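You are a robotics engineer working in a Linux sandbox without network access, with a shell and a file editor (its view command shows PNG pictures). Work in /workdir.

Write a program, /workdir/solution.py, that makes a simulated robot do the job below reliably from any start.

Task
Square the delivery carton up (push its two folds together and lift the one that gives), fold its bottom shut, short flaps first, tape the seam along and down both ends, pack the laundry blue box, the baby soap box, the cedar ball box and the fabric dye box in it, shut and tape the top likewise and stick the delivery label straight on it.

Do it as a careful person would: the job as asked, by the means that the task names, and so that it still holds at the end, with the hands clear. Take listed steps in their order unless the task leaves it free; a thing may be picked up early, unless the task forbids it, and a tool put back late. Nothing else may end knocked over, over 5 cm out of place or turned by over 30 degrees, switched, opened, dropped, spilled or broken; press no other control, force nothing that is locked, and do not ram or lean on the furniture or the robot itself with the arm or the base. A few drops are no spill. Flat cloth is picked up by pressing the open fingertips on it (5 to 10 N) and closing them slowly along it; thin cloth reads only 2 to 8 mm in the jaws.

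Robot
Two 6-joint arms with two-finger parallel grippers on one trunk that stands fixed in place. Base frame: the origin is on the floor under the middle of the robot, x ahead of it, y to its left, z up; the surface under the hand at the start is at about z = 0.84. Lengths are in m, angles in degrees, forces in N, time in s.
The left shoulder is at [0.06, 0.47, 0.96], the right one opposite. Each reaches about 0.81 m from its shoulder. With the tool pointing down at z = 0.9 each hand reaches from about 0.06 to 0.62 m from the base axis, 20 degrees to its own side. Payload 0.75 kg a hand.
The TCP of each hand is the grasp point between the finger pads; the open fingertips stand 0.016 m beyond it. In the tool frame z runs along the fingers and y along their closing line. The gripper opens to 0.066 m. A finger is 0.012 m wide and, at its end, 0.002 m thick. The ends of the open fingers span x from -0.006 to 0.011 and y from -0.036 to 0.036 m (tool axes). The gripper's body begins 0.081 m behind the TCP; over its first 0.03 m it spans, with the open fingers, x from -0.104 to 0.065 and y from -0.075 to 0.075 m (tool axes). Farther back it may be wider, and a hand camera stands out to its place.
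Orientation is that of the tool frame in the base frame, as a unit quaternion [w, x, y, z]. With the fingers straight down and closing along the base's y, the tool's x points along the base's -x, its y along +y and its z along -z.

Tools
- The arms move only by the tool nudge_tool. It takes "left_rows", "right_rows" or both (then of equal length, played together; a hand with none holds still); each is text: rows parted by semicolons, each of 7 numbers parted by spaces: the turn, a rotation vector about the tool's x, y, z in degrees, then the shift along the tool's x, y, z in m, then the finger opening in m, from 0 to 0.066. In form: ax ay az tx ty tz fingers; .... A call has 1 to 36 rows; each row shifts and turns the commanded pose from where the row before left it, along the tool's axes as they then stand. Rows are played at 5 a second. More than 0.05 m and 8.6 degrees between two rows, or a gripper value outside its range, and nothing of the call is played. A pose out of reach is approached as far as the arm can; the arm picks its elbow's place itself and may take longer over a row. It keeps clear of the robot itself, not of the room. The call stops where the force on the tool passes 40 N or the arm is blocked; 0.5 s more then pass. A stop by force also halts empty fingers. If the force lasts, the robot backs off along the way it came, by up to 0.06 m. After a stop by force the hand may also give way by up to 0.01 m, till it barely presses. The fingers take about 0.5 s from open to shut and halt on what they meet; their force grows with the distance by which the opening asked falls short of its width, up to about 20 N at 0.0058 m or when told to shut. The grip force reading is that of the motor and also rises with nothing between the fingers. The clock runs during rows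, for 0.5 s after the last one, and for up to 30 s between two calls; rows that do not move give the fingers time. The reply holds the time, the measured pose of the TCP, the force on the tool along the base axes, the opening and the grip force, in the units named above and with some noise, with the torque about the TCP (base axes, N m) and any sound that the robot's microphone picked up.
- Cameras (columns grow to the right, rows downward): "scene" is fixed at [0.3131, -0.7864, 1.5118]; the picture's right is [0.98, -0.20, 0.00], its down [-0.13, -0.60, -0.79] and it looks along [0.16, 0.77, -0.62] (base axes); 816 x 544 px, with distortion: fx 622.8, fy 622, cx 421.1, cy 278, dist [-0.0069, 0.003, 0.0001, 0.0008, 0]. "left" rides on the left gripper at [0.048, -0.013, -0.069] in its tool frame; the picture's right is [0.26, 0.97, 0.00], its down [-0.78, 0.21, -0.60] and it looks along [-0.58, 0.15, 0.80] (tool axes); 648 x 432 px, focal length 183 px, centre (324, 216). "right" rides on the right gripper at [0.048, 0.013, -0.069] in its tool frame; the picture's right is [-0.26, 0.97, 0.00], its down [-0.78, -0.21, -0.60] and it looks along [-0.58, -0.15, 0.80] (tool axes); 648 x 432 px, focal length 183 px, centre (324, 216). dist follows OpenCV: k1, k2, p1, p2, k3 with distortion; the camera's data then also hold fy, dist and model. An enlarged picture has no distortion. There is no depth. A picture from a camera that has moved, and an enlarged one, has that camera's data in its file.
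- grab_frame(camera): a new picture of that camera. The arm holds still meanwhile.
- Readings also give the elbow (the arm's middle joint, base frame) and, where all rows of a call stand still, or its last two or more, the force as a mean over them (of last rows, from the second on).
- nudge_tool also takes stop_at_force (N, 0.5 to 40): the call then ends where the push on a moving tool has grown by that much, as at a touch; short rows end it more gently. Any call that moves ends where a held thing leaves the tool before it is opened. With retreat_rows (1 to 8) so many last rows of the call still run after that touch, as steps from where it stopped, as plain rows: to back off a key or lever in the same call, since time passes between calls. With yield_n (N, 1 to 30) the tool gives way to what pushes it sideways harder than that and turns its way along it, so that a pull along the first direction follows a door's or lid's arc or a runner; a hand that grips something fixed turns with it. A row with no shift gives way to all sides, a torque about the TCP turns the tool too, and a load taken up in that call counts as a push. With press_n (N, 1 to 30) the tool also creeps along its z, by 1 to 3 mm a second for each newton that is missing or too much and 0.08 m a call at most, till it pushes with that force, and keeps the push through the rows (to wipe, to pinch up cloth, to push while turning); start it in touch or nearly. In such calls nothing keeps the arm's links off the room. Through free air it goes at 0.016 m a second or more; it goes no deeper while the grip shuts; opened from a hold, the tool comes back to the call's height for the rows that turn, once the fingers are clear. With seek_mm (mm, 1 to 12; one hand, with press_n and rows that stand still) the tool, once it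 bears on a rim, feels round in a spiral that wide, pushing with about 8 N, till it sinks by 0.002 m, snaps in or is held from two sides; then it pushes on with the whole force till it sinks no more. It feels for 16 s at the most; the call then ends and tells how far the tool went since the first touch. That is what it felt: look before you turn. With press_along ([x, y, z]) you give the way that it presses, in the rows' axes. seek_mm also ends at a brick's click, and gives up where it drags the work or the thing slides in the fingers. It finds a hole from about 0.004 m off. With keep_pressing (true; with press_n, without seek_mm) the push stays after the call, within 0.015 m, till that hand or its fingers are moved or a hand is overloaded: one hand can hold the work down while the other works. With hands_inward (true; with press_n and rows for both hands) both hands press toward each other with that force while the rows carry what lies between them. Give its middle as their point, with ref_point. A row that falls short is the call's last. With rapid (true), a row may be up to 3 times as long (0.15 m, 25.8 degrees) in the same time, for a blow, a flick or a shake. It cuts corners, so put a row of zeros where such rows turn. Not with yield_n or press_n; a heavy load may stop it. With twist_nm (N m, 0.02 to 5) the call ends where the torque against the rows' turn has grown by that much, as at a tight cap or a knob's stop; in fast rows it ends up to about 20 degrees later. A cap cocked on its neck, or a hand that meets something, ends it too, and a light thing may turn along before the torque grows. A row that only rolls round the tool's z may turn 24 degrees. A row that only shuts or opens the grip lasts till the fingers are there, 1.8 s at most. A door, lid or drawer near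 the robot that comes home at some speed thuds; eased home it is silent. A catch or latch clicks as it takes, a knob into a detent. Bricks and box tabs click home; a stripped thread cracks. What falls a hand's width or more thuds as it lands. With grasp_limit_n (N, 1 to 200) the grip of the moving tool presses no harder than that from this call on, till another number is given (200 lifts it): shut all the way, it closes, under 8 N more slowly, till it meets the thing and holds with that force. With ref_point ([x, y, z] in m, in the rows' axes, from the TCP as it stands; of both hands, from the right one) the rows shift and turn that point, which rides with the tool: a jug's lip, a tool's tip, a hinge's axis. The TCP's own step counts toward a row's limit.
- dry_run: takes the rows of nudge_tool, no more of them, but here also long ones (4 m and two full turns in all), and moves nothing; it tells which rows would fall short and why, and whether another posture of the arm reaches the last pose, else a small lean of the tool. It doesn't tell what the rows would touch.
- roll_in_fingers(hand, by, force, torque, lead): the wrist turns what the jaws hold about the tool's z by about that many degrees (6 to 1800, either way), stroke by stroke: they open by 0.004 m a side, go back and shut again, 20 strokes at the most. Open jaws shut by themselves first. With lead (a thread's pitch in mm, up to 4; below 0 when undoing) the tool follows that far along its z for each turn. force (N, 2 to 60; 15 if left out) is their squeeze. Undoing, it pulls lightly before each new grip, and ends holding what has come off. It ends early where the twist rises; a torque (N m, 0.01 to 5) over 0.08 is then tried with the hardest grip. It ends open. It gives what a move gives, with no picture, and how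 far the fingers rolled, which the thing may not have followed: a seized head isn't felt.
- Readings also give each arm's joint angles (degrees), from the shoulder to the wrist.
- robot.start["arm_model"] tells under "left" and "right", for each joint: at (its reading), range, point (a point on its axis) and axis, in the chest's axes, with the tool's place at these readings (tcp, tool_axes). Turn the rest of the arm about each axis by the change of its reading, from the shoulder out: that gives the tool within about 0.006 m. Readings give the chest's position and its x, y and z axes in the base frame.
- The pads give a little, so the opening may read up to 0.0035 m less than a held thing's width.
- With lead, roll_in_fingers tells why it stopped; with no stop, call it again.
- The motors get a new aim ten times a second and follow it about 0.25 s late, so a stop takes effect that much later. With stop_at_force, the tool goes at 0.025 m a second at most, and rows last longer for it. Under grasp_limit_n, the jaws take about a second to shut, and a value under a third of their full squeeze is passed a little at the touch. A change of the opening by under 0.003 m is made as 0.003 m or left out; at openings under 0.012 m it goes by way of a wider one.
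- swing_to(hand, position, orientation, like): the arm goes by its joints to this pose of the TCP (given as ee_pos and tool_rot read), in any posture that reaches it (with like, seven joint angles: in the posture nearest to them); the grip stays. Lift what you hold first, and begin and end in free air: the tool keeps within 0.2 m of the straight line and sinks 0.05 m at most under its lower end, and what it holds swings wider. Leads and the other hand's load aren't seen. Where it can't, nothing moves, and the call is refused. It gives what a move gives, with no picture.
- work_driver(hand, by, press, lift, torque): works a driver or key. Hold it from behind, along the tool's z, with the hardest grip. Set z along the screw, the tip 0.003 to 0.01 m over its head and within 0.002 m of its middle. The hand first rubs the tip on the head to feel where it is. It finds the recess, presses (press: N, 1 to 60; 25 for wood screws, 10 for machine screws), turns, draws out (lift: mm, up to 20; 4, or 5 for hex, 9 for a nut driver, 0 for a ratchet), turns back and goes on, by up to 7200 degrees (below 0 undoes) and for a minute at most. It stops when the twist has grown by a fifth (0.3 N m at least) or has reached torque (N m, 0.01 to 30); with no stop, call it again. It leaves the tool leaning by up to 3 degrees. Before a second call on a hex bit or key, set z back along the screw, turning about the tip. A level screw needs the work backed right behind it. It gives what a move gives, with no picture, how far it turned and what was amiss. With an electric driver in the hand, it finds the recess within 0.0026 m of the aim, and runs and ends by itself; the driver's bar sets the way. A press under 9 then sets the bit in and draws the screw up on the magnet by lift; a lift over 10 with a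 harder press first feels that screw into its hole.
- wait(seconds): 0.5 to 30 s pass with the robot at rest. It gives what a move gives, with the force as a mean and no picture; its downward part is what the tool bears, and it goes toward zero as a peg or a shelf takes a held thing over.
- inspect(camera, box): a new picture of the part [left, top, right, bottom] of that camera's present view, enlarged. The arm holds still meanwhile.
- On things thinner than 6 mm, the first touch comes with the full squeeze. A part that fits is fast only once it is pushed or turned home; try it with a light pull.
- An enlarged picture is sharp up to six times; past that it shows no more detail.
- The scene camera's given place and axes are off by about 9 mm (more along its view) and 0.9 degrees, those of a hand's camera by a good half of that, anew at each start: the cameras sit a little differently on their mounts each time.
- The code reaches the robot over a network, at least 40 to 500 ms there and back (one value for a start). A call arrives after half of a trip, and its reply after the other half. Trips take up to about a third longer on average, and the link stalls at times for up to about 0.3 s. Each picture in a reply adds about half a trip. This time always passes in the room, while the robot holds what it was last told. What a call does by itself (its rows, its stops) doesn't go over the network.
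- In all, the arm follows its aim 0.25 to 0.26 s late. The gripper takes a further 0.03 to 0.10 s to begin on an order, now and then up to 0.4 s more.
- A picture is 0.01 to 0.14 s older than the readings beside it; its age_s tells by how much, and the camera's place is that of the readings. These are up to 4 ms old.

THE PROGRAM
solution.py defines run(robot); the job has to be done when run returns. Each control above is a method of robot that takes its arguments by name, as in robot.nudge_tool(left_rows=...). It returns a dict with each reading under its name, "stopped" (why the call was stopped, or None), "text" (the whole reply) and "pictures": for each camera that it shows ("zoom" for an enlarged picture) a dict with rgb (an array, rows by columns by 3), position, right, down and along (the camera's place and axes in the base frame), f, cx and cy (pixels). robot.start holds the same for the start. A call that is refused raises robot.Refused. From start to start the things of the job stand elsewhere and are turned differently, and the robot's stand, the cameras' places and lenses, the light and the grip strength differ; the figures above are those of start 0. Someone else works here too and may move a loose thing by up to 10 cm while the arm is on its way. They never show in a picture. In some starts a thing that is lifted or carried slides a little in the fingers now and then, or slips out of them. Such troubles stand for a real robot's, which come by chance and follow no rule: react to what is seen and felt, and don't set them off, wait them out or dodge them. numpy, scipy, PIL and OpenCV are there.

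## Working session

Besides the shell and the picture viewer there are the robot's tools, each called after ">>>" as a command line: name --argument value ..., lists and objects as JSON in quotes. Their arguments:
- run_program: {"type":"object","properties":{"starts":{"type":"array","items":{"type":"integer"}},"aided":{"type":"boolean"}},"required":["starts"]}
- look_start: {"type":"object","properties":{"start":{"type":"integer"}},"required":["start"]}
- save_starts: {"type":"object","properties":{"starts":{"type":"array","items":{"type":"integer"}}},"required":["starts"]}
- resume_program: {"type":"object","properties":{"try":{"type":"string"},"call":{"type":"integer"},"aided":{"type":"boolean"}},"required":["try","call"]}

Start 0 reads:
t: 0.0
left_ee_pos: [0.3154, 0.1606, 1.0628]
left_tool_rot: [-0.004, 0.001, 1.0, 0.004]
left_contact_force: [0.1, 0.0, -1.3]
left_torque: [0.0, -0.01, 0.0]
left_opening: 0.066
left_grip_force: 0.0
left_joint angles: [50.4, 8.6, 0.0, 78.5, 0.1, 93.5, 50.3]
left_elbow: [0.126, 0.3899, 1.248]
right_ee_pos: [0.2715, -0.1025, 1.1125]
right_tool_rot: [-0.003, -0.001, 1.0, -0.005]
right_contact_force: [-0.2, 0.0, 0.5]
right_torque: [-0.01, -0.02, 0.04]
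right_opening: 0.066
right_grip_force: 0.1
right_joint angles: [60.1, 15.4, 0.0, 59.3, 0.0, 106.0, 60.0]
right_elbow: [0.128, -0.3511, 1.2329]
chest position: [0.0001, -0.0001, 0.9599]
chest axes: [[1.0, 0.0, 0.0], [0.0, 1.0, 0.0], [0.0, 0.0, 1.0]]
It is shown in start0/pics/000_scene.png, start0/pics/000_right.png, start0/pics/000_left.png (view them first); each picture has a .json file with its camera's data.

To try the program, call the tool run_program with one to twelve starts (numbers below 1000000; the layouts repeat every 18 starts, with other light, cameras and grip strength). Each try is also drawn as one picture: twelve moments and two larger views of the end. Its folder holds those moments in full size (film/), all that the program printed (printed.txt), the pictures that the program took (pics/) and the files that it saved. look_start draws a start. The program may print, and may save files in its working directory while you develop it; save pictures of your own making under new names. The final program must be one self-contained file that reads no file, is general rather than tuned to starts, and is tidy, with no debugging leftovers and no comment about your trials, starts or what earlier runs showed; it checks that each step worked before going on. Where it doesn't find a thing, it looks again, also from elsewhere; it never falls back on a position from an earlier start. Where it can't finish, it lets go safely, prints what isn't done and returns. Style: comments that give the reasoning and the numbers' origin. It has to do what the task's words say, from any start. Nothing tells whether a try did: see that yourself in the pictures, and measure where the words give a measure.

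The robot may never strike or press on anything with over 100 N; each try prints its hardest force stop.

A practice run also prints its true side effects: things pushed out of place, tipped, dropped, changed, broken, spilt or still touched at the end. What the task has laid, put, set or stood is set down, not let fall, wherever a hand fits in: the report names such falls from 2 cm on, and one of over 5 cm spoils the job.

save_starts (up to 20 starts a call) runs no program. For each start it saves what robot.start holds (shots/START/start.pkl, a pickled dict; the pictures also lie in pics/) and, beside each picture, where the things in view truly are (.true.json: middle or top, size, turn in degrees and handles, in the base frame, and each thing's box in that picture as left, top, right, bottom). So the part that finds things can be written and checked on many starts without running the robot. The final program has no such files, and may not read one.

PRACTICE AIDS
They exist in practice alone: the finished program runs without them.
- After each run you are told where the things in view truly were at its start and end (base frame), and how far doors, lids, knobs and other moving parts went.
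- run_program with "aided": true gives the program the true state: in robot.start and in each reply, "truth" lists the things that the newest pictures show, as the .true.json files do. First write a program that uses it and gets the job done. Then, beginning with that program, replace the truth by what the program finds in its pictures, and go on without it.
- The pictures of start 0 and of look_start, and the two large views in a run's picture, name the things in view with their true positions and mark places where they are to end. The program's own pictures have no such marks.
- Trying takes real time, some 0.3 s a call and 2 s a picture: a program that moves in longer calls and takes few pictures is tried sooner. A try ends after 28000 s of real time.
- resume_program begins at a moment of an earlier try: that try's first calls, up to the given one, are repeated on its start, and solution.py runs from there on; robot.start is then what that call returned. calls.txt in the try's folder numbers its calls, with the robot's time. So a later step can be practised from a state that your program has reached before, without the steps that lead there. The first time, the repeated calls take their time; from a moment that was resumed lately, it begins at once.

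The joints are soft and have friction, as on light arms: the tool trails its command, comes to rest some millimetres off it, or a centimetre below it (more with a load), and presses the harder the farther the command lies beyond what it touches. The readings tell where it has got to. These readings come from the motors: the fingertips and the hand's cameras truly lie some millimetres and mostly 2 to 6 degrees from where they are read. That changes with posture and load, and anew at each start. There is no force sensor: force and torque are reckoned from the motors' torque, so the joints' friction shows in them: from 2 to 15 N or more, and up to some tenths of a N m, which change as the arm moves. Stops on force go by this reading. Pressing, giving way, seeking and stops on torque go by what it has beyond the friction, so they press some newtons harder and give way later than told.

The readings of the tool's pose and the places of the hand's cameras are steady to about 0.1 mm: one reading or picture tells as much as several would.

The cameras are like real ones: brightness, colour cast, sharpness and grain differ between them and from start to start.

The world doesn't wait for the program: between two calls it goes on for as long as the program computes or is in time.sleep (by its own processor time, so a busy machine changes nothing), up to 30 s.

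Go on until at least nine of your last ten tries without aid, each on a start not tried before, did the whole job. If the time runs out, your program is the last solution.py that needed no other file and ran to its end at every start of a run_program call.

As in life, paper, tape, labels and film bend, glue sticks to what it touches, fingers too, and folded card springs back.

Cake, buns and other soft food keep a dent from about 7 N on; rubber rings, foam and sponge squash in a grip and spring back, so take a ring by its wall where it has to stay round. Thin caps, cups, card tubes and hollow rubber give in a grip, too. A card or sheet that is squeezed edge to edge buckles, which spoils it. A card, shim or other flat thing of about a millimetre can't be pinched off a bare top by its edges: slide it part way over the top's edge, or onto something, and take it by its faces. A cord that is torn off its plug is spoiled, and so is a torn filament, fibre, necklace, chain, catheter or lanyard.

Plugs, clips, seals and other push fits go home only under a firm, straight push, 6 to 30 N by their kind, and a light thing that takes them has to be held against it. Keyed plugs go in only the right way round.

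```bash
cd /workdir; ls -laR . | head -50; cat start0/pics/*.json; nproc; free -g; python3 -V
```

```text
.:
total 16
drwxr-xr-x  4 agent agent 4096 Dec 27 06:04 .
drwxr-xr-x 22 root  root  4096 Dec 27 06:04 ..
drwxr-xr-x  2 agent agent 4096 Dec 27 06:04 pics
drwxr-xr-x  3 agent agent 4096 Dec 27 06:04 start0

./pics:
total 8
drwxr-xr-x 2 agent agent 4096 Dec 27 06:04 .
drwxr-xr-x 4 agent agent 4096 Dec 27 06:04 ..

./start0:
total 12
drwxr-xr-x 3 agent agent 4096 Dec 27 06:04 .
drwxr-xr-x 4 agent agent 4096 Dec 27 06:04 ..
drwxr-xr-x 2 agent agent 4096 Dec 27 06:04 pics

./start0/pics:
total 1500
drwxr-xr-x 2 agent agent   4096 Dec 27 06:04 .
drwxr-xr-x 3 agent agent   4096 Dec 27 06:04 ..
-rw-r--r-- 1 agent agent    197 Jan  1  1970 000_left.json
-rw-r--r-- 1 agent agent 467965 Jan  1  1970 000_left.png
-rw-r--r-- 1 agent agent    200 Jan  1  1970 000_right.json
-rw-r--r-- 1 agent agent 460321 Jan  1  1970 000_right.png
-rw-r--r-- 1 agent agent    275 Jan  1  1970 000_scene.json
-rw-r--r-- 1 agent agent 579945 Jan  1  1970 000_scene.png
{"position": [0.2682, 0.1474, 1.1322], "right": [-0.2562, 0.9666, 0.0087], "down": [0.779, 0.2012, 0.5938], "along": [0.5723, 0.1588, -0.8045], "f": 182.7, "cx": 324.0, "cy": 216.0, "age_s": 0.022}{"position": [0.2242, -0.0892, 1.1822], "right": [0.253, 0.9674, -0.0117], "down": [0.7791, -0.1966, 0.5952], "along": [0.5735, -0.1597, -0.8034], "f": 182.7, "cx": 324.0, "cy": 216.0, "age_s": 0.026}{"position": [0.3131, -0.7864, 1.5118], "right": [0.9788, -0.2047, 0.0], "down": [-0.126, -0.6023, -0.7883], "along": [0.1614, 0.7716, -0.6153], "f": 622.8, "cx": 421.1, "cy": 278.0, "fy": 622.0, "dist": [-0.0069, 0.003, 0.0001, 0.0008, 0], "model": "radial", "age_s": 0.059}2
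               total        used        free      shared  buff/cache   available
Mem:               3           0           3           0           0           3
Swap:              0           0           0
Python 3.13.15
```

View /workdir/start0/pics/000_scene.png

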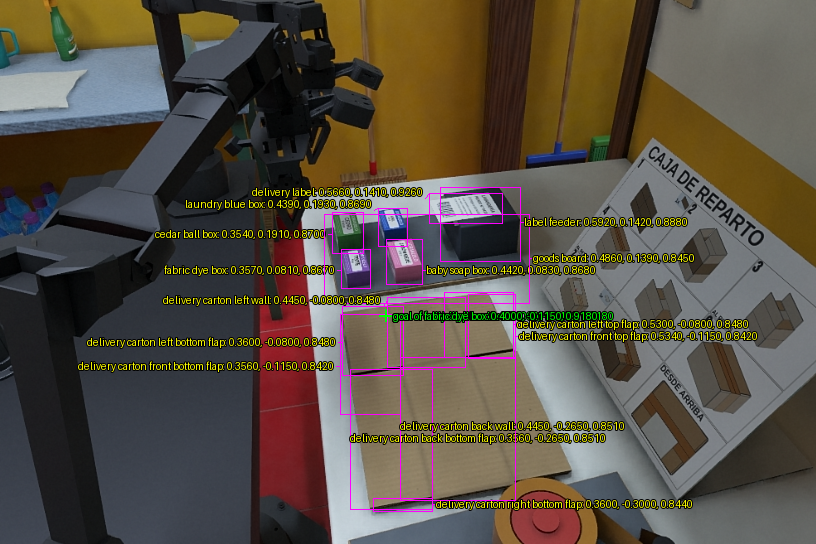

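View /workdir/start0/pics/000_left.png

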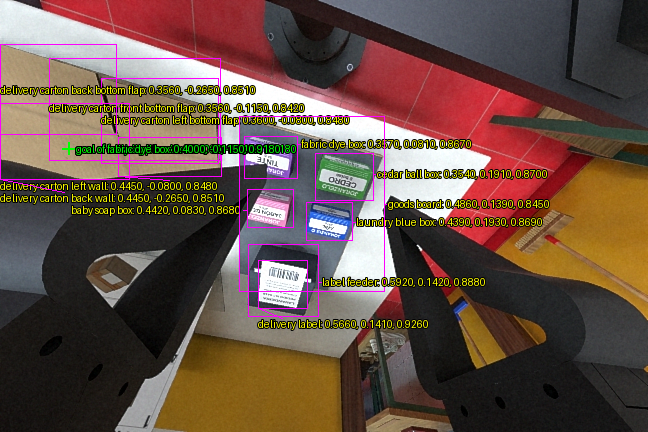

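View /workdir/start0/pics/000_right.png

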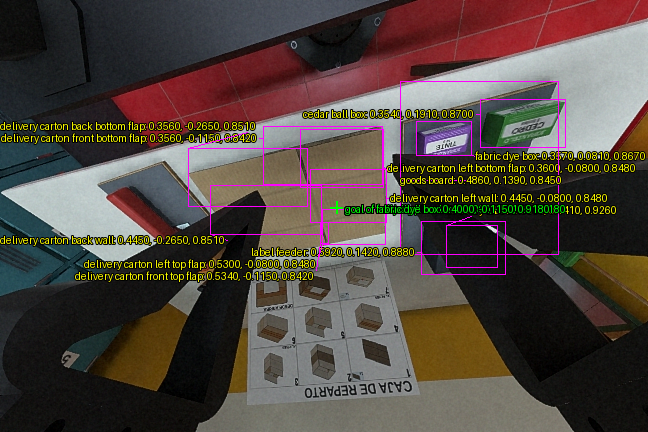

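>>> save_starts --starts '[0,1,2,3,4,5,6,7,8,9,10,11,12,13,14,15,16,17]'

```text
shots/0: start.pkl, pics/000_scene.true.json, pics/000_right.true.json, pics/000_left.true.json
shots/1: start.pkl, pics/000_scene.true.json, pics/000_right.true.json, pics/000_left.true.json
shots/2: start.pkl, pics/000_scene.true.json, pics/000_right.true.json, pics/000_left.true.json
shots/3: start.pkl, pics/000_scene.true.json, pics/000_right.true.json, pics/000_left.true.json
shots/4: start.pkl, pics/000_scene.true.json, pics/000_right.true.json, pics/000_left.true.json
shots/5: start.pkl, pics/000_scene.true.json, pics/000_right.true.json, pics/000_left.true.json
shots/6: start.pkl, pics/000_scene.true.json, pics/000_right.true.json, pics/000_left.true.json
shots/7: start.pkl, pics/000_scene.true.json, pics/000_right.true.json, pics/000_left.true.json
shots/8: start.pkl, pics/000_scene.true.json, pics/000_right.true.json, pics/000_left.true.json
shots/9: start.pkl, pics/000_scene.true.json, pics/000_right.true.json, pics/000_left.true.json
shots/10: start.pkl, pics/000_scene.true.json, pics/000_right.true.json, pics/000_left.true.json
shots/11: start.pkl, pics/000_scene.true.json, pics/000_right.true.json, pics/000_left.true.json
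shots/12: start.pkl, pics/000_scene.true.json, pics/000_right.true.json, pics/000_left.true.json
shots/13: start.pkl, pics/000_scene.true.json, pics/000_right.true.json, pics/000_left.true.json
shots/14: start.pkl, pics/000_scene.true.json, pics/000_right.true.json, pics/000_left.true.json
shots/15: start.pkl, pics/000_scene.true.json, pics/000_right.true.json, pics/000_left.true.json
shots/16: start.pkl, pics/000_scene.true.json, pics/000_right.true.json, pics/000_left.true.json
shots/17: start.pkl, pics/000_scene.true.json, pics/000_right.true.json, pics/000_left.true.json
```

>>> look_start --start 1

```text
t: 0.0
left_ee_pos: [0.3168, 0.1603, 1.1031]
left_tool_rot: [-0.003, 0.0, 1.0, 0.004]
left_contact_force: [-0.8, 0.2, 0.5]
left_torque: [-0.04, 0.02, 0.0]
left_opening: 0.0659
left_grip_force: 0.0
left_joint angles: [50.4, 9.8, 0.0, 69.2, 0.0, 101.6, 50.3]
left_elbow: [0.1299, 0.3848, 1.2451]
right_ee_pos: [0.2754, -0.0903, 1.0614]
right_tool_rot: [-0.003, 0.0, 1.0, -0.005]
right_contact_force: [0.6, -0.3, -0.6]
right_torque: [-0.01, -0.04, -0.01]
right_opening: 0.0659
right_grip_force: 0.0
right_joint angles: [60.4, 16.2, 0.0, 68.1, 0.0, 96.4, 60.4]
right_elbow: [0.1301, -0.3479, 1.231]
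chest position: [-0.0001, 0.0001, 0.9599]
chest axes: [[1.0, 0.0, 0.0], [0.0, 1.0, 0.0], [0.0, 0.0, 1.0]]
pictures: runs/002_start1/pics/000_scene.png, runs/002_start1/pics/000_right.png, runs/002_start1/pics/000_left.png
```

```bash
cd /workdir; ls -R shots/0 runs; python3 -c "
import json,pickle
for n in ['scene','left','right']:
    d=json.load(open(f'shots/0/pics/000_{n}.true.json'))
    print(n)
    if isinstance(d,dict):
        for k,v in d.items(): print(' ',k,v)
    else:
        for v in d: print(' ',v)
s=pickle.load(open('shots/0/start.pkl','rb'))
for k,v in s.items():
    if k=='pictures': print({c:{kk:(vv.shape if hasattr(vv,'shape') else vv) for kk,vv in p.items()} for c,p in v.items()})
    else: print(k,v)
"
```

```text
runs:
002_start1

runs/002_start1:
pics

runs/002_start1/pics:
000_left.json
000_left.png
000_right.json
000_right.png
000_scene.json
000_scene.png

shots/0:
pics
start.pkl

shots/0/pics:
000_left.json
000_left.png
000_left.true.json
000_right.json
000_right.png
000_right.true.json
000_scene.json
000_scene.png
000_scene.true.json
scene
  time_s 0.0
  things [{'name': 'laundry blue box', 'centre': [0.439, 0.193, 0.869], 'size': [0.07, 0.042, 0.036], 'yaw': -89.0, 'tilt': 0, 'foot_top_z': [0.851, 0.887], 'box': [378, 208, 407, 246]}, {'name': 'delivery carton inside', 'top': [0.4, -0.115, 0.918], 'size': [0.208, 0.138], 'yaw': -90.0}, {'name': 'baby soap box', 'centre': [0.442, 0.083, 0.868], 'size': [0.08, 0.046, 0.034], 'yaw': -89.0, 'tilt': 0, 'foot_top_z': [0.851, 0.885], 'box': [386, 239, 422, 284]}, {'name': 'cedar ball box', 'centre': [0.354, 0.191, 0.87], 'size': [0.074, 0.044, 0.038], 'yaw': -89.0, 'tilt': 0, 'foot_top_z': [0.851, 0.889], 'box': [332, 212, 363, 253]}, {'name': 'fabric dye box', 'centre': [0.357, 0.081, 0.867], 'size':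 [0.066, 0.04, 0.032], 'yaw': -89.0, 'tilt': 0, 'foot_top_z': [0.851, 0.883], 'box': [341, 249, 370, 288]}, {'name': 'delivery label', 'centre': [0.566, 0.141, 0.926], 'size': [0.076, 0.114, 0.0], 'yaw': -89.0, 'tilt': 0, 'foot_top_z': [0.925, 0.927], 'box': [429, 193, 502, 223]}, {'name': 'delivery carton left bottom flap', 'centre': [0.36, -0.08, 0.848], 'handles': [[0.33, -0.104, 0.849]], 'moves': 'turns', 'axis': [0.0, -1.0, 0.03], 'pivot': [0.398, -0.08, 0.848], 'now': 0.0, 'shut_open': [90.0, 0.0], 'box': [342, 306, 403, 375]}, {'name': 'goods board', 'centre': [0.486, 0.139, 0.845], 'size': [0.22, 0.34, 0.011], 'yaw': -89.0, 'tilt': 0, 'foot_top_z': [0.84, 0.851], 'box': [324, 214, 529, 303]}, {'name': 'delivery carton front bottom flap', 'centre': [0.356, -0.115, 0.842], 'handles': [[0.326, -0.079, 0.842]], 'moves': 'turns', 'axis': [0.0, 1.0, 0.0], 'pivot': [0.394, -0.115, 0.842], 'now': 0.0, 'shut_open': [90.0, 0.0], 'box': [340, 314, 400, 414]}, {'name': 'delivery carton left wall', 'centre': [0.445, -0.08, 0.848], 'moves': 'turns', 'axis': [-1.0, 0.0, 0.0], 'pivot': [0.445, -0.155, 0.849], 'now': 2.0, 'shut_open': [90.0, 0.0], 'box': [387, 297, 465, 367]}, {'name': 'delivery carton back bottom flap', 'centre': [0.356, -0.265, 0.851], 'handles': [[0.326, -0.301, 0.851]], 'moves': 'turns', 'axis': [0.0, -1.0, 0.0], 'pivot': [0.394, -0.265, 0.851], 'now': 0.0, 'shut_open': [90.0, 0.0], 'box': [350, 369, 432, 509]}, {'name': 'label feeder', 'centre': [0.592, 0.142, 0.888], 'size': [0.12, 0.118, 0.075], 'yaw': -89.0, 'tilt': 0, 'foot_top_z': [0.851, 0.926], 'box': [440, 187, 520, 261]}, {'name': 'delivery carton right bottom flap', 'centre': [0.36, -0.3, 0.844], 'handles': [[0.33, -0.276, 0.844]], 'moves': 'turns', 'axis': [0.0, 1.0, -0.03], 'pivot': [0.398, -0.3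, 0.844], 'now': -0.0, 'shut_open': [90.0, 0.0], 'box': [373, 498, 432, 511]}, {'name': 'delivery carton back wall', 'centre': [0.445, -0.265, 0.851], 'moves': 'turns', 'axis': [-1.0, 0.0, 0.0], 'pivot': [0.445, -0.375, 0.849], 'now': 178.0, 'shut_open': [90.0, 0.0], 'box': [400, 357, 515, 500]}, {'name': 'delivery carton left top flap', 'centre': [0.53, -0.08, 0.848], 'handles': [[0.56, -0.08, 0.848]], 'moves': 'turns', 'axis': [0.0, 1.0, -0.03], 'pivot': [0.492, -0.08, 0.848], 'now': 0.0, 'shut_open': [90.0, 0.0], 'box': [444, 292, 513, 357]}, {'name': 'delivery carton front top flap', 'centre': [0.534, -0.115, 0.842], 'handles': [[0.564, -0.115, 0.842]], 'moves': 'turns', 'axis': [0.0, -1.0, 0.0], 'pivot': [0.496, -0.115, 0.842], 'now': 0.0, 'shut_open': [90.0, 0.0], 'box': [468, 294, 515, 358]}]
left
  time_s 0.0
  things [{'name': 'laundry blue box', 'centre': [0.439, 0.193, 0.869], 'size': [0.07, 0.042, 0.036], 'yaw': -89.0, 'tilt': 0, 'foot_top_z': [0.851, 0.887], 'box': [306, 202, 352, 240]}, {'name': 'delivery carton inside', 'top': [0.4, -0.115, 0.918], 'size': [0.208, 0.138], 'yaw': -90.0}, {'name': 'baby soap box', 'centre': [0.442, 0.083, 0.868], 'size': [0.08, 0.046, 0.034], 'yaw': -89.0, 'tilt': 0, 'foot_top_z': [0.851, 0.885], 'box': [247, 189, 293, 227]}, {'name': 'cedar ball box', 'centre': [0.354, 0.191, 0.87], 'size': [0.074, 0.044, 0.038], 'yaw': -89.0, 'tilt': 0, 'foot_top_z': [0.851, 0.889], 'box': [315, 153, 373, 200]}, {'name': 'fabric dye box', 'centre': [0.357, 0.081, 0.867], 'size': [0.066, 0.04, 0.032], 'yaw': -89.0, 'tilt': 0, 'foot_top_z': [0.851, 0.883], 'box': [244, 136, 297, 178]}, {'name': 'delivery label', 'centre': [0.566, 0.141, 0.926], 'size': [0.076, 0.114, 0.0], 'yaw': -89.0, 'tilt': 0, 'foot_top_z': [0.925, 0.927], 'box': [258, 260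, 307, 308]}, {'name': 'delivery carton left bottom flap', 'centre': [0.36, -0.08, 0.848], 'handles': [[0.33, -0.104, 0.849]], 'moves': 'turns', 'axis': [0.0, -1.0, 0.03], 'pivot': [0.398, -0.08, 0.848], 'now': 0.0, 'shut_open': [90.0, 0.0], 'box': [101, 78, 218, 163]}, {'name': 'goods board', 'centre': [0.486, 0.139, 0.845], 'size': [0.22, 0.34, 0.011], 'yaw': -89.0, 'tilt': 0, 'foot_top_z': [0.84, 0.851], 'box': [239, 116, 384, 291]}, {'name': 'delivery carton front bottom flap', 'centre': [0.356, -0.115, 0.842], 'handles': [[0.326, -0.079, 0.842]], 'moves': 'turns', 'axis': [0.0, 1.0, 0.0], 'pivot': [0.394, -0.115, 0.842], 'now': 0.0, 'shut_open': [90.0, 0.0], 'box': [49, 58, 220, 160]}, {'name': 'delivery carton left wall', 'centre': [0.445, -0.08, 0.848], 'moves': 'turns', 'axis': [-1.0, 0.0, 0.0], 'pivot': [0.445, -0.155, 0.849], 'now': 2.0, 'shut_open': [90.0, 0.0], 'box': [118, 137, 221, 176]}, {'name': 'delivery carton back bottom flap', 'centre': [0.356, -0.265, 0.851], 'handles': [[0.326, -0.301, 0.851]], 'moves': 'turns', 'axis': [0.0, -1.0, 0.0], 'pivot': [0.394, -0.265, 0.851], 'now': 0.0, 'shut_open': [90.0, 0.0], 'box': [0, 44, 116, 134]}, {'name': 'label feeder', 'centre': [0.592, 0.142, 0.888], 'size': [0.12, 0.118, 0.075], 'yaw': -89.0, 'tilt': 0, 'foot_top_z': [0.851, 0.926], 'box': [248, 244, 318, 316]}, {'name': 'delivery carton right bottom flap', 'centre': [0.36, -0.3, 0.844], 'handles': [[0.33, -0.276, 0.844]], 'moves': 'turns', 'axis': [0.0, 1.0, -0.03], 'pivot': [0.398, -0.3, 0.844], 'now': -0.0, 'shut_open': [90.0, 0.0]}, {'name': 'delivery carton back wall', 'centre': [0.445, -0.265, 0.851], 'moves': 'turns', 'axis': [-1.0, 0.0, 0.0], 'pivot': [0.445, -0.375, 0.849], 'now': 178.0, 'shut_open': [90.0, 0.0], 'box': [0, 103, 129, 179]}, {'name':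 'delivery carton left top flap', 'centre': [0.53, -0.08, 0.848], 'handles': [[0.56, -0.08, 0.848]], 'moves': 'turns', 'axis': [0.0, 1.0, -0.03], 'pivot': [0.492, -0.08, 0.848], 'now': 0.0, 'shut_open': [90.0, 0.0]}, {'name': 'delivery carton front top flap', 'centre': [0.534, -0.115, 0.842], 'handles': [[0.564, -0.115, 0.842]], 'moves': 'turns', 'axis': [0.0, -1.0, 0.0], 'pivot': [0.496, -0.115, 0.842], 'now': 0.0, 'shut_open': [90.0, 0.0]}]
right
  time_s 0.0
  things [{'name': 'laundry blue box', 'centre': [0.439, 0.193, 0.869], 'size': [0.07, 0.042, 0.036], 'yaw': -89.0, 'tilt': 0, 'foot_top_z': [0.851, 0.887]}, {'name': 'delivery carton inside', 'top': [0.4, -0.115, 0.918], 'size': [0.208, 0.138], 'yaw': -90.0}, {'name': 'baby soap box', 'centre': [0.442, 0.083, 0.868], 'size': [0.08, 0.046, 0.034], 'yaw': -89.0, 'tilt': 0, 'foot_top_z': [0.851, 0.885]}, {'name': 'cedar ball box', 'centre': [0.354, 0.191, 0.87], 'size': [0.074, 0.044, 0.038], 'yaw': -89.0, 'tilt': 0, 'foot_top_z': [0.851, 0.889], 'box': [480, 99, 565, 147]}, {'name': 'fabric dye box', 'centre': [0.357, 0.081, 0.867], 'size': [0.066, 0.04, 0.032], 'yaw': -89.0, 'tilt': 0, 'foot_top_z': [0.851, 0.883], 'box': [416, 121, 471, 155]}, {'name': 'delivery label', 'centre': [0.566, 0.141, 0.926], 'size': [0.076, 0.114, 0.0], 'yaw': -89.0, 'tilt': 0, 'foot_top_z': [0.925, 0.927], 'box': [446, 225, 497, 267]}, {'name': 'delivery carton left bottom flap', 'centre': [0.36, -0.08, 0.848], 'handles': [[0.33, -0.104, 0.849]], 'moves': 'turns', 'axis': [0.0, -1.0, 0.03], 'pivot': [0.398, -0.08, 0.848], 'now': 0.0, 'shut_open': [90.0, 0.0], 'box': [300, 129, 383, 187]}, {'name': 'goods board', 'centre': [0.486, 0.139, 0.845], 'size': [0.22, 0.34, 0.011], 'yaw': -89.0, 'tilt': 0, 'foot_top_z': [0.84, 0.851], 'box': [400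, 81, 558, 254]}, {'name': 'delivery carton front bottom flap', 'centre': [0.356, -0.115, 0.842], 'handles': [[0.326, -0.079, 0.842]], 'moves': 'turns', 'axis': [0.0, 1.0, 0.0], 'pivot': [0.394, -0.115, 0.842], 'now': 0.0, 'shut_open': [90.0, 0.0], 'box': [263, 126, 382, 184]}, {'name': 'delivery carton left wall', 'centre': [0.445, -0.08, 0.848], 'moves': 'turns', 'axis': [-1.0, 0.0, 0.0], 'pivot': [0.445, -0.155, 0.849], 'now': 2.0, 'shut_open': [90.0, 0.0], 'box': [310, 169, 386, 222]}, {'name': 'delivery carton back bottom flap', 'centre': [0.356, -0.265, 0.851], 'handles': [[0.326, -0.301, 0.851]], 'moves': 'turns', 'axis': [0.0, -1.0, 0.0], 'pivot': [0.394, -0.265, 0.851], 'now': 0.0, 'shut_open': [90.0, 0.0], 'box': [188, 148, 307, 206]}, {'name': 'label feeder', 'centre': [0.592, 0.142, 0.888], 'size': [0.12, 0.118, 0.075], 'yaw': -89.0, 'tilt': 0, 'foot_top_z': [0.851, 0.926], 'box': [421, 221, 505, 274]}, {'name': 'delivery carton right bottom flap', 'centre': [0.36, -0.3, 0.844], 'handles': [[0.33, -0.276, 0.844]], 'moves': 'turns', 'axis': [0.0, 1.0, -0.03], 'pivot': [0.398, -0.3, 0.844], 'now': -0.0, 'shut_open': [90.0, 0.0]}, {'name': 'delivery carton back wall', 'centre': [0.445, -0.265, 0.851], 'moves': 'turns', 'axis': [-1.0, 0.0, 0.0], 'pivot': [0.445, -0.375, 0.849], 'now': 178.0, 'shut_open': [90.0, 0.0], 'box': [210, 185, 321, 234]}, {'name': 'delivery carton left top flap', 'centre': [0.53, -0.08, 0.848], 'handles': [[0.56, -0.08, 0.848]], 'moves': 'turns', 'axis': [0.0, 1.0, -0.03], 'pivot': [0.492, -0.08, 0.848], 'now': 0.0, 'shut_open': [90.0, 0.0], 'box': [322, 209, 385, 244]}, {'name': 'delivery carton front top flap', 'centre': [0.534, -0.115, 0.842], 'handles': [[0.564, -0.115, 0.842]], 'moves': 'turns', 'axis': [0.0, -1.0, 0.0], 'pivot': [0.496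, -0.115, 0.842], 'now': 0.0, 'shut_open': [90.0, 0.0], 'box': [320, 222, 328, 243]}]
stopped None
text t: 0.0
left_ee_pos: [0.3154, 0.1606, 1.0628]
left_tool_rot: [-0.004, 0.001, 1.0, 0.004]
left_contact_force: [0.1, 0.0, -1.3]
left_torque: [0.0, -0.01, 0.0]
left_opening: 0.066
left_grip_force: 0.0
left_joint angles: [50.4, 8.6, 0.0, 78.5, 0.1, 93.5, 50.3]
left_elbow: [0.126, 0.3899, 1.248]
right_ee_pos: [0.2715, -0.1025, 1.1125]
right_tool_rot: [-0.003, -0.001, 1.0, -0.005]
right_contact_force: [-0.2, 0.0, 0.5]
right_torque: [-0.01, -0.02, 0.04]
right_opening: 0.066
right_grip_force: 0.1
right_joint angles: [60.1, 15.4, 0.0, 59.3, 0.0, 106.0, 60.0]
right_elbow: [0.128, -0.3511, 1.2329]
chest position: [0.0001, -0.0001, 0.9599]
chest axes: [[1.0, 0.0, 0.0], [0.0, 1.0, 0.0], [0.0, 0.0, 1.0]]
t 0.0
left_ee_pos [0.3154, 0.1606, 1.0628]
left_tool_rot [-0.004, 0.001, 1.0, 0.004]
left_contact_force [0.1, 0.0, -1.3]
left_torque [0.0, -0.01, 0.0]
left_opening 0.066
left_grip_force 0.0
left_joint angles [50.4, 8.6, 0.0, 78.5, 0.1, 93.5, 50.3]
left_elbow [0.126, 0.3899, 1.248]
right_ee_pos [0.2715, -0.1025, 1.1125]
right_tool_rot [-0.003, -0.001, 1.0, -0.005]
right_contact_force [-0.2, 0.0, 0.5]
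right_torque [-0.01, -0.02, 0.04]
right_opening 0.066
right_grip_force 0.1
right_joint angles [60.1, 15.4, 0.0, 59.3, 0.0, 106.0, 60.0]
right_elbow [0.128, -0.3511, 1.2329]
chest position [0.0001, -0.0001, 0.9599]
chest axes [[1.0, 0.0, 0.0], [0.0, 1.0, 0.0], [0.0, 0.0, 1.0]]
{'scene': {'position': (3,), 'right': (3,), 'down': (3,), 'along': (3,), 'f': 622.8, 'cx': 421.1, 'cy': 278.0, 'fy': 622.0, 'dist': (5,), 'model': 'radial', 'age_s': 0.059, 'rgb': (544, 816, 3)}, 'right': {'position': (3,), 'right': (3,), 'down': (3,), 'along': (3,), 'f': 182.7, 'cx': 324.0, 'cy': 216.0, 'age_s': 0.026, 'rgb': (432, 648, 3)}, 'left': {'position': (3,), 'right': (3,), 'down': (3,), 'along': (3,), 'f': 182.7, 'cx': 324.0, 'cy': 216.0, 'age_s': 0.022, 'rgb': (432, 648, 3)}}
arm_model {'left': {'at': [50.45, 8.62, 0.01, 78.55, 0.07, 93.46, 50.31], 'range': [[-175.0, 175.0], [-104.0, 70.0], [0.0, 0.0], [2.0, 178.0], [-175.0, 175.0], [-105.0, 126.0], [-175.0, 175.0]], 'point': [[0.06, 0.47, -0.0481], [0.06, 0.47, 0.0], [0.06, 0.47, 0.0], [0.1261, 0.3899, 0.2877], [0.2533, 0.2359, 0.2976], [0.3169, 0.1589, 0.3025], [0.3161, 0.1597, 0.1978]], 'axis': [[0.0, 0.0, -1.0], [0.771, 0.6368, 0.0], [0.0, 0.0, 0.0], [0.771, 0.6368, 0.0], [-0.636, 0.7701, -0.0494], [0.7711, 0.6367, -0.0012], [0.0079, -0.0078, 0.9999]], 'slides': [False, False, False, False, False, False, False], 'tcp': [0.3154, 0.1605, 0.1028], 'tool_axes': [[-1.0, 0.0016, 0.0071], [0.0017, 1.0, 0.0077], [-0.0071, 0.0078, -0.9999]]}, 'right': {'at': [60.09, 15.45, 0.0, 59.29, 0.04, 105.95, 59.99], 'range': [[-175.0, 175.0], [-104.0, 70.0], [0.0, 0.0], [2.0, 178.0], [-175.0, 175.0], [-105.0, 126.0], [-175.0, 175.0]], 'point': [[0.06, -0.47, -0.048], [0.06, -0.47, 0.0], [0.06, -0.47, 0.0], [0.1285, -0.351, 0.2733], [0.2247, -0.1838, 0.326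], [0.2728, -0.1001, 0.3523], [0.2721, -0.1012, 0.2475]], 'axis': [[0.0, 0.0, 1.0], [-0.8668, 0.4987, 0.0], [0.0, 0.0, 0.0], [-0.8668, 0.4987, 0.0], [0.4811, 0.8362, 0.2632], [-0.8669, 0.4986, 0.0007], [-0.0066, -0.0102, -0.9999]], 'slides': [False, False, False, False, False, False, False], 'tcp': [0.2716, -0.1022, 0.1525], 'tool_axes': [[-1.0, -0.001, 0.0058], [-0.001, 0.9999, -0.0101], [-0.0058, -0.0102, -0.9999]]}}
```

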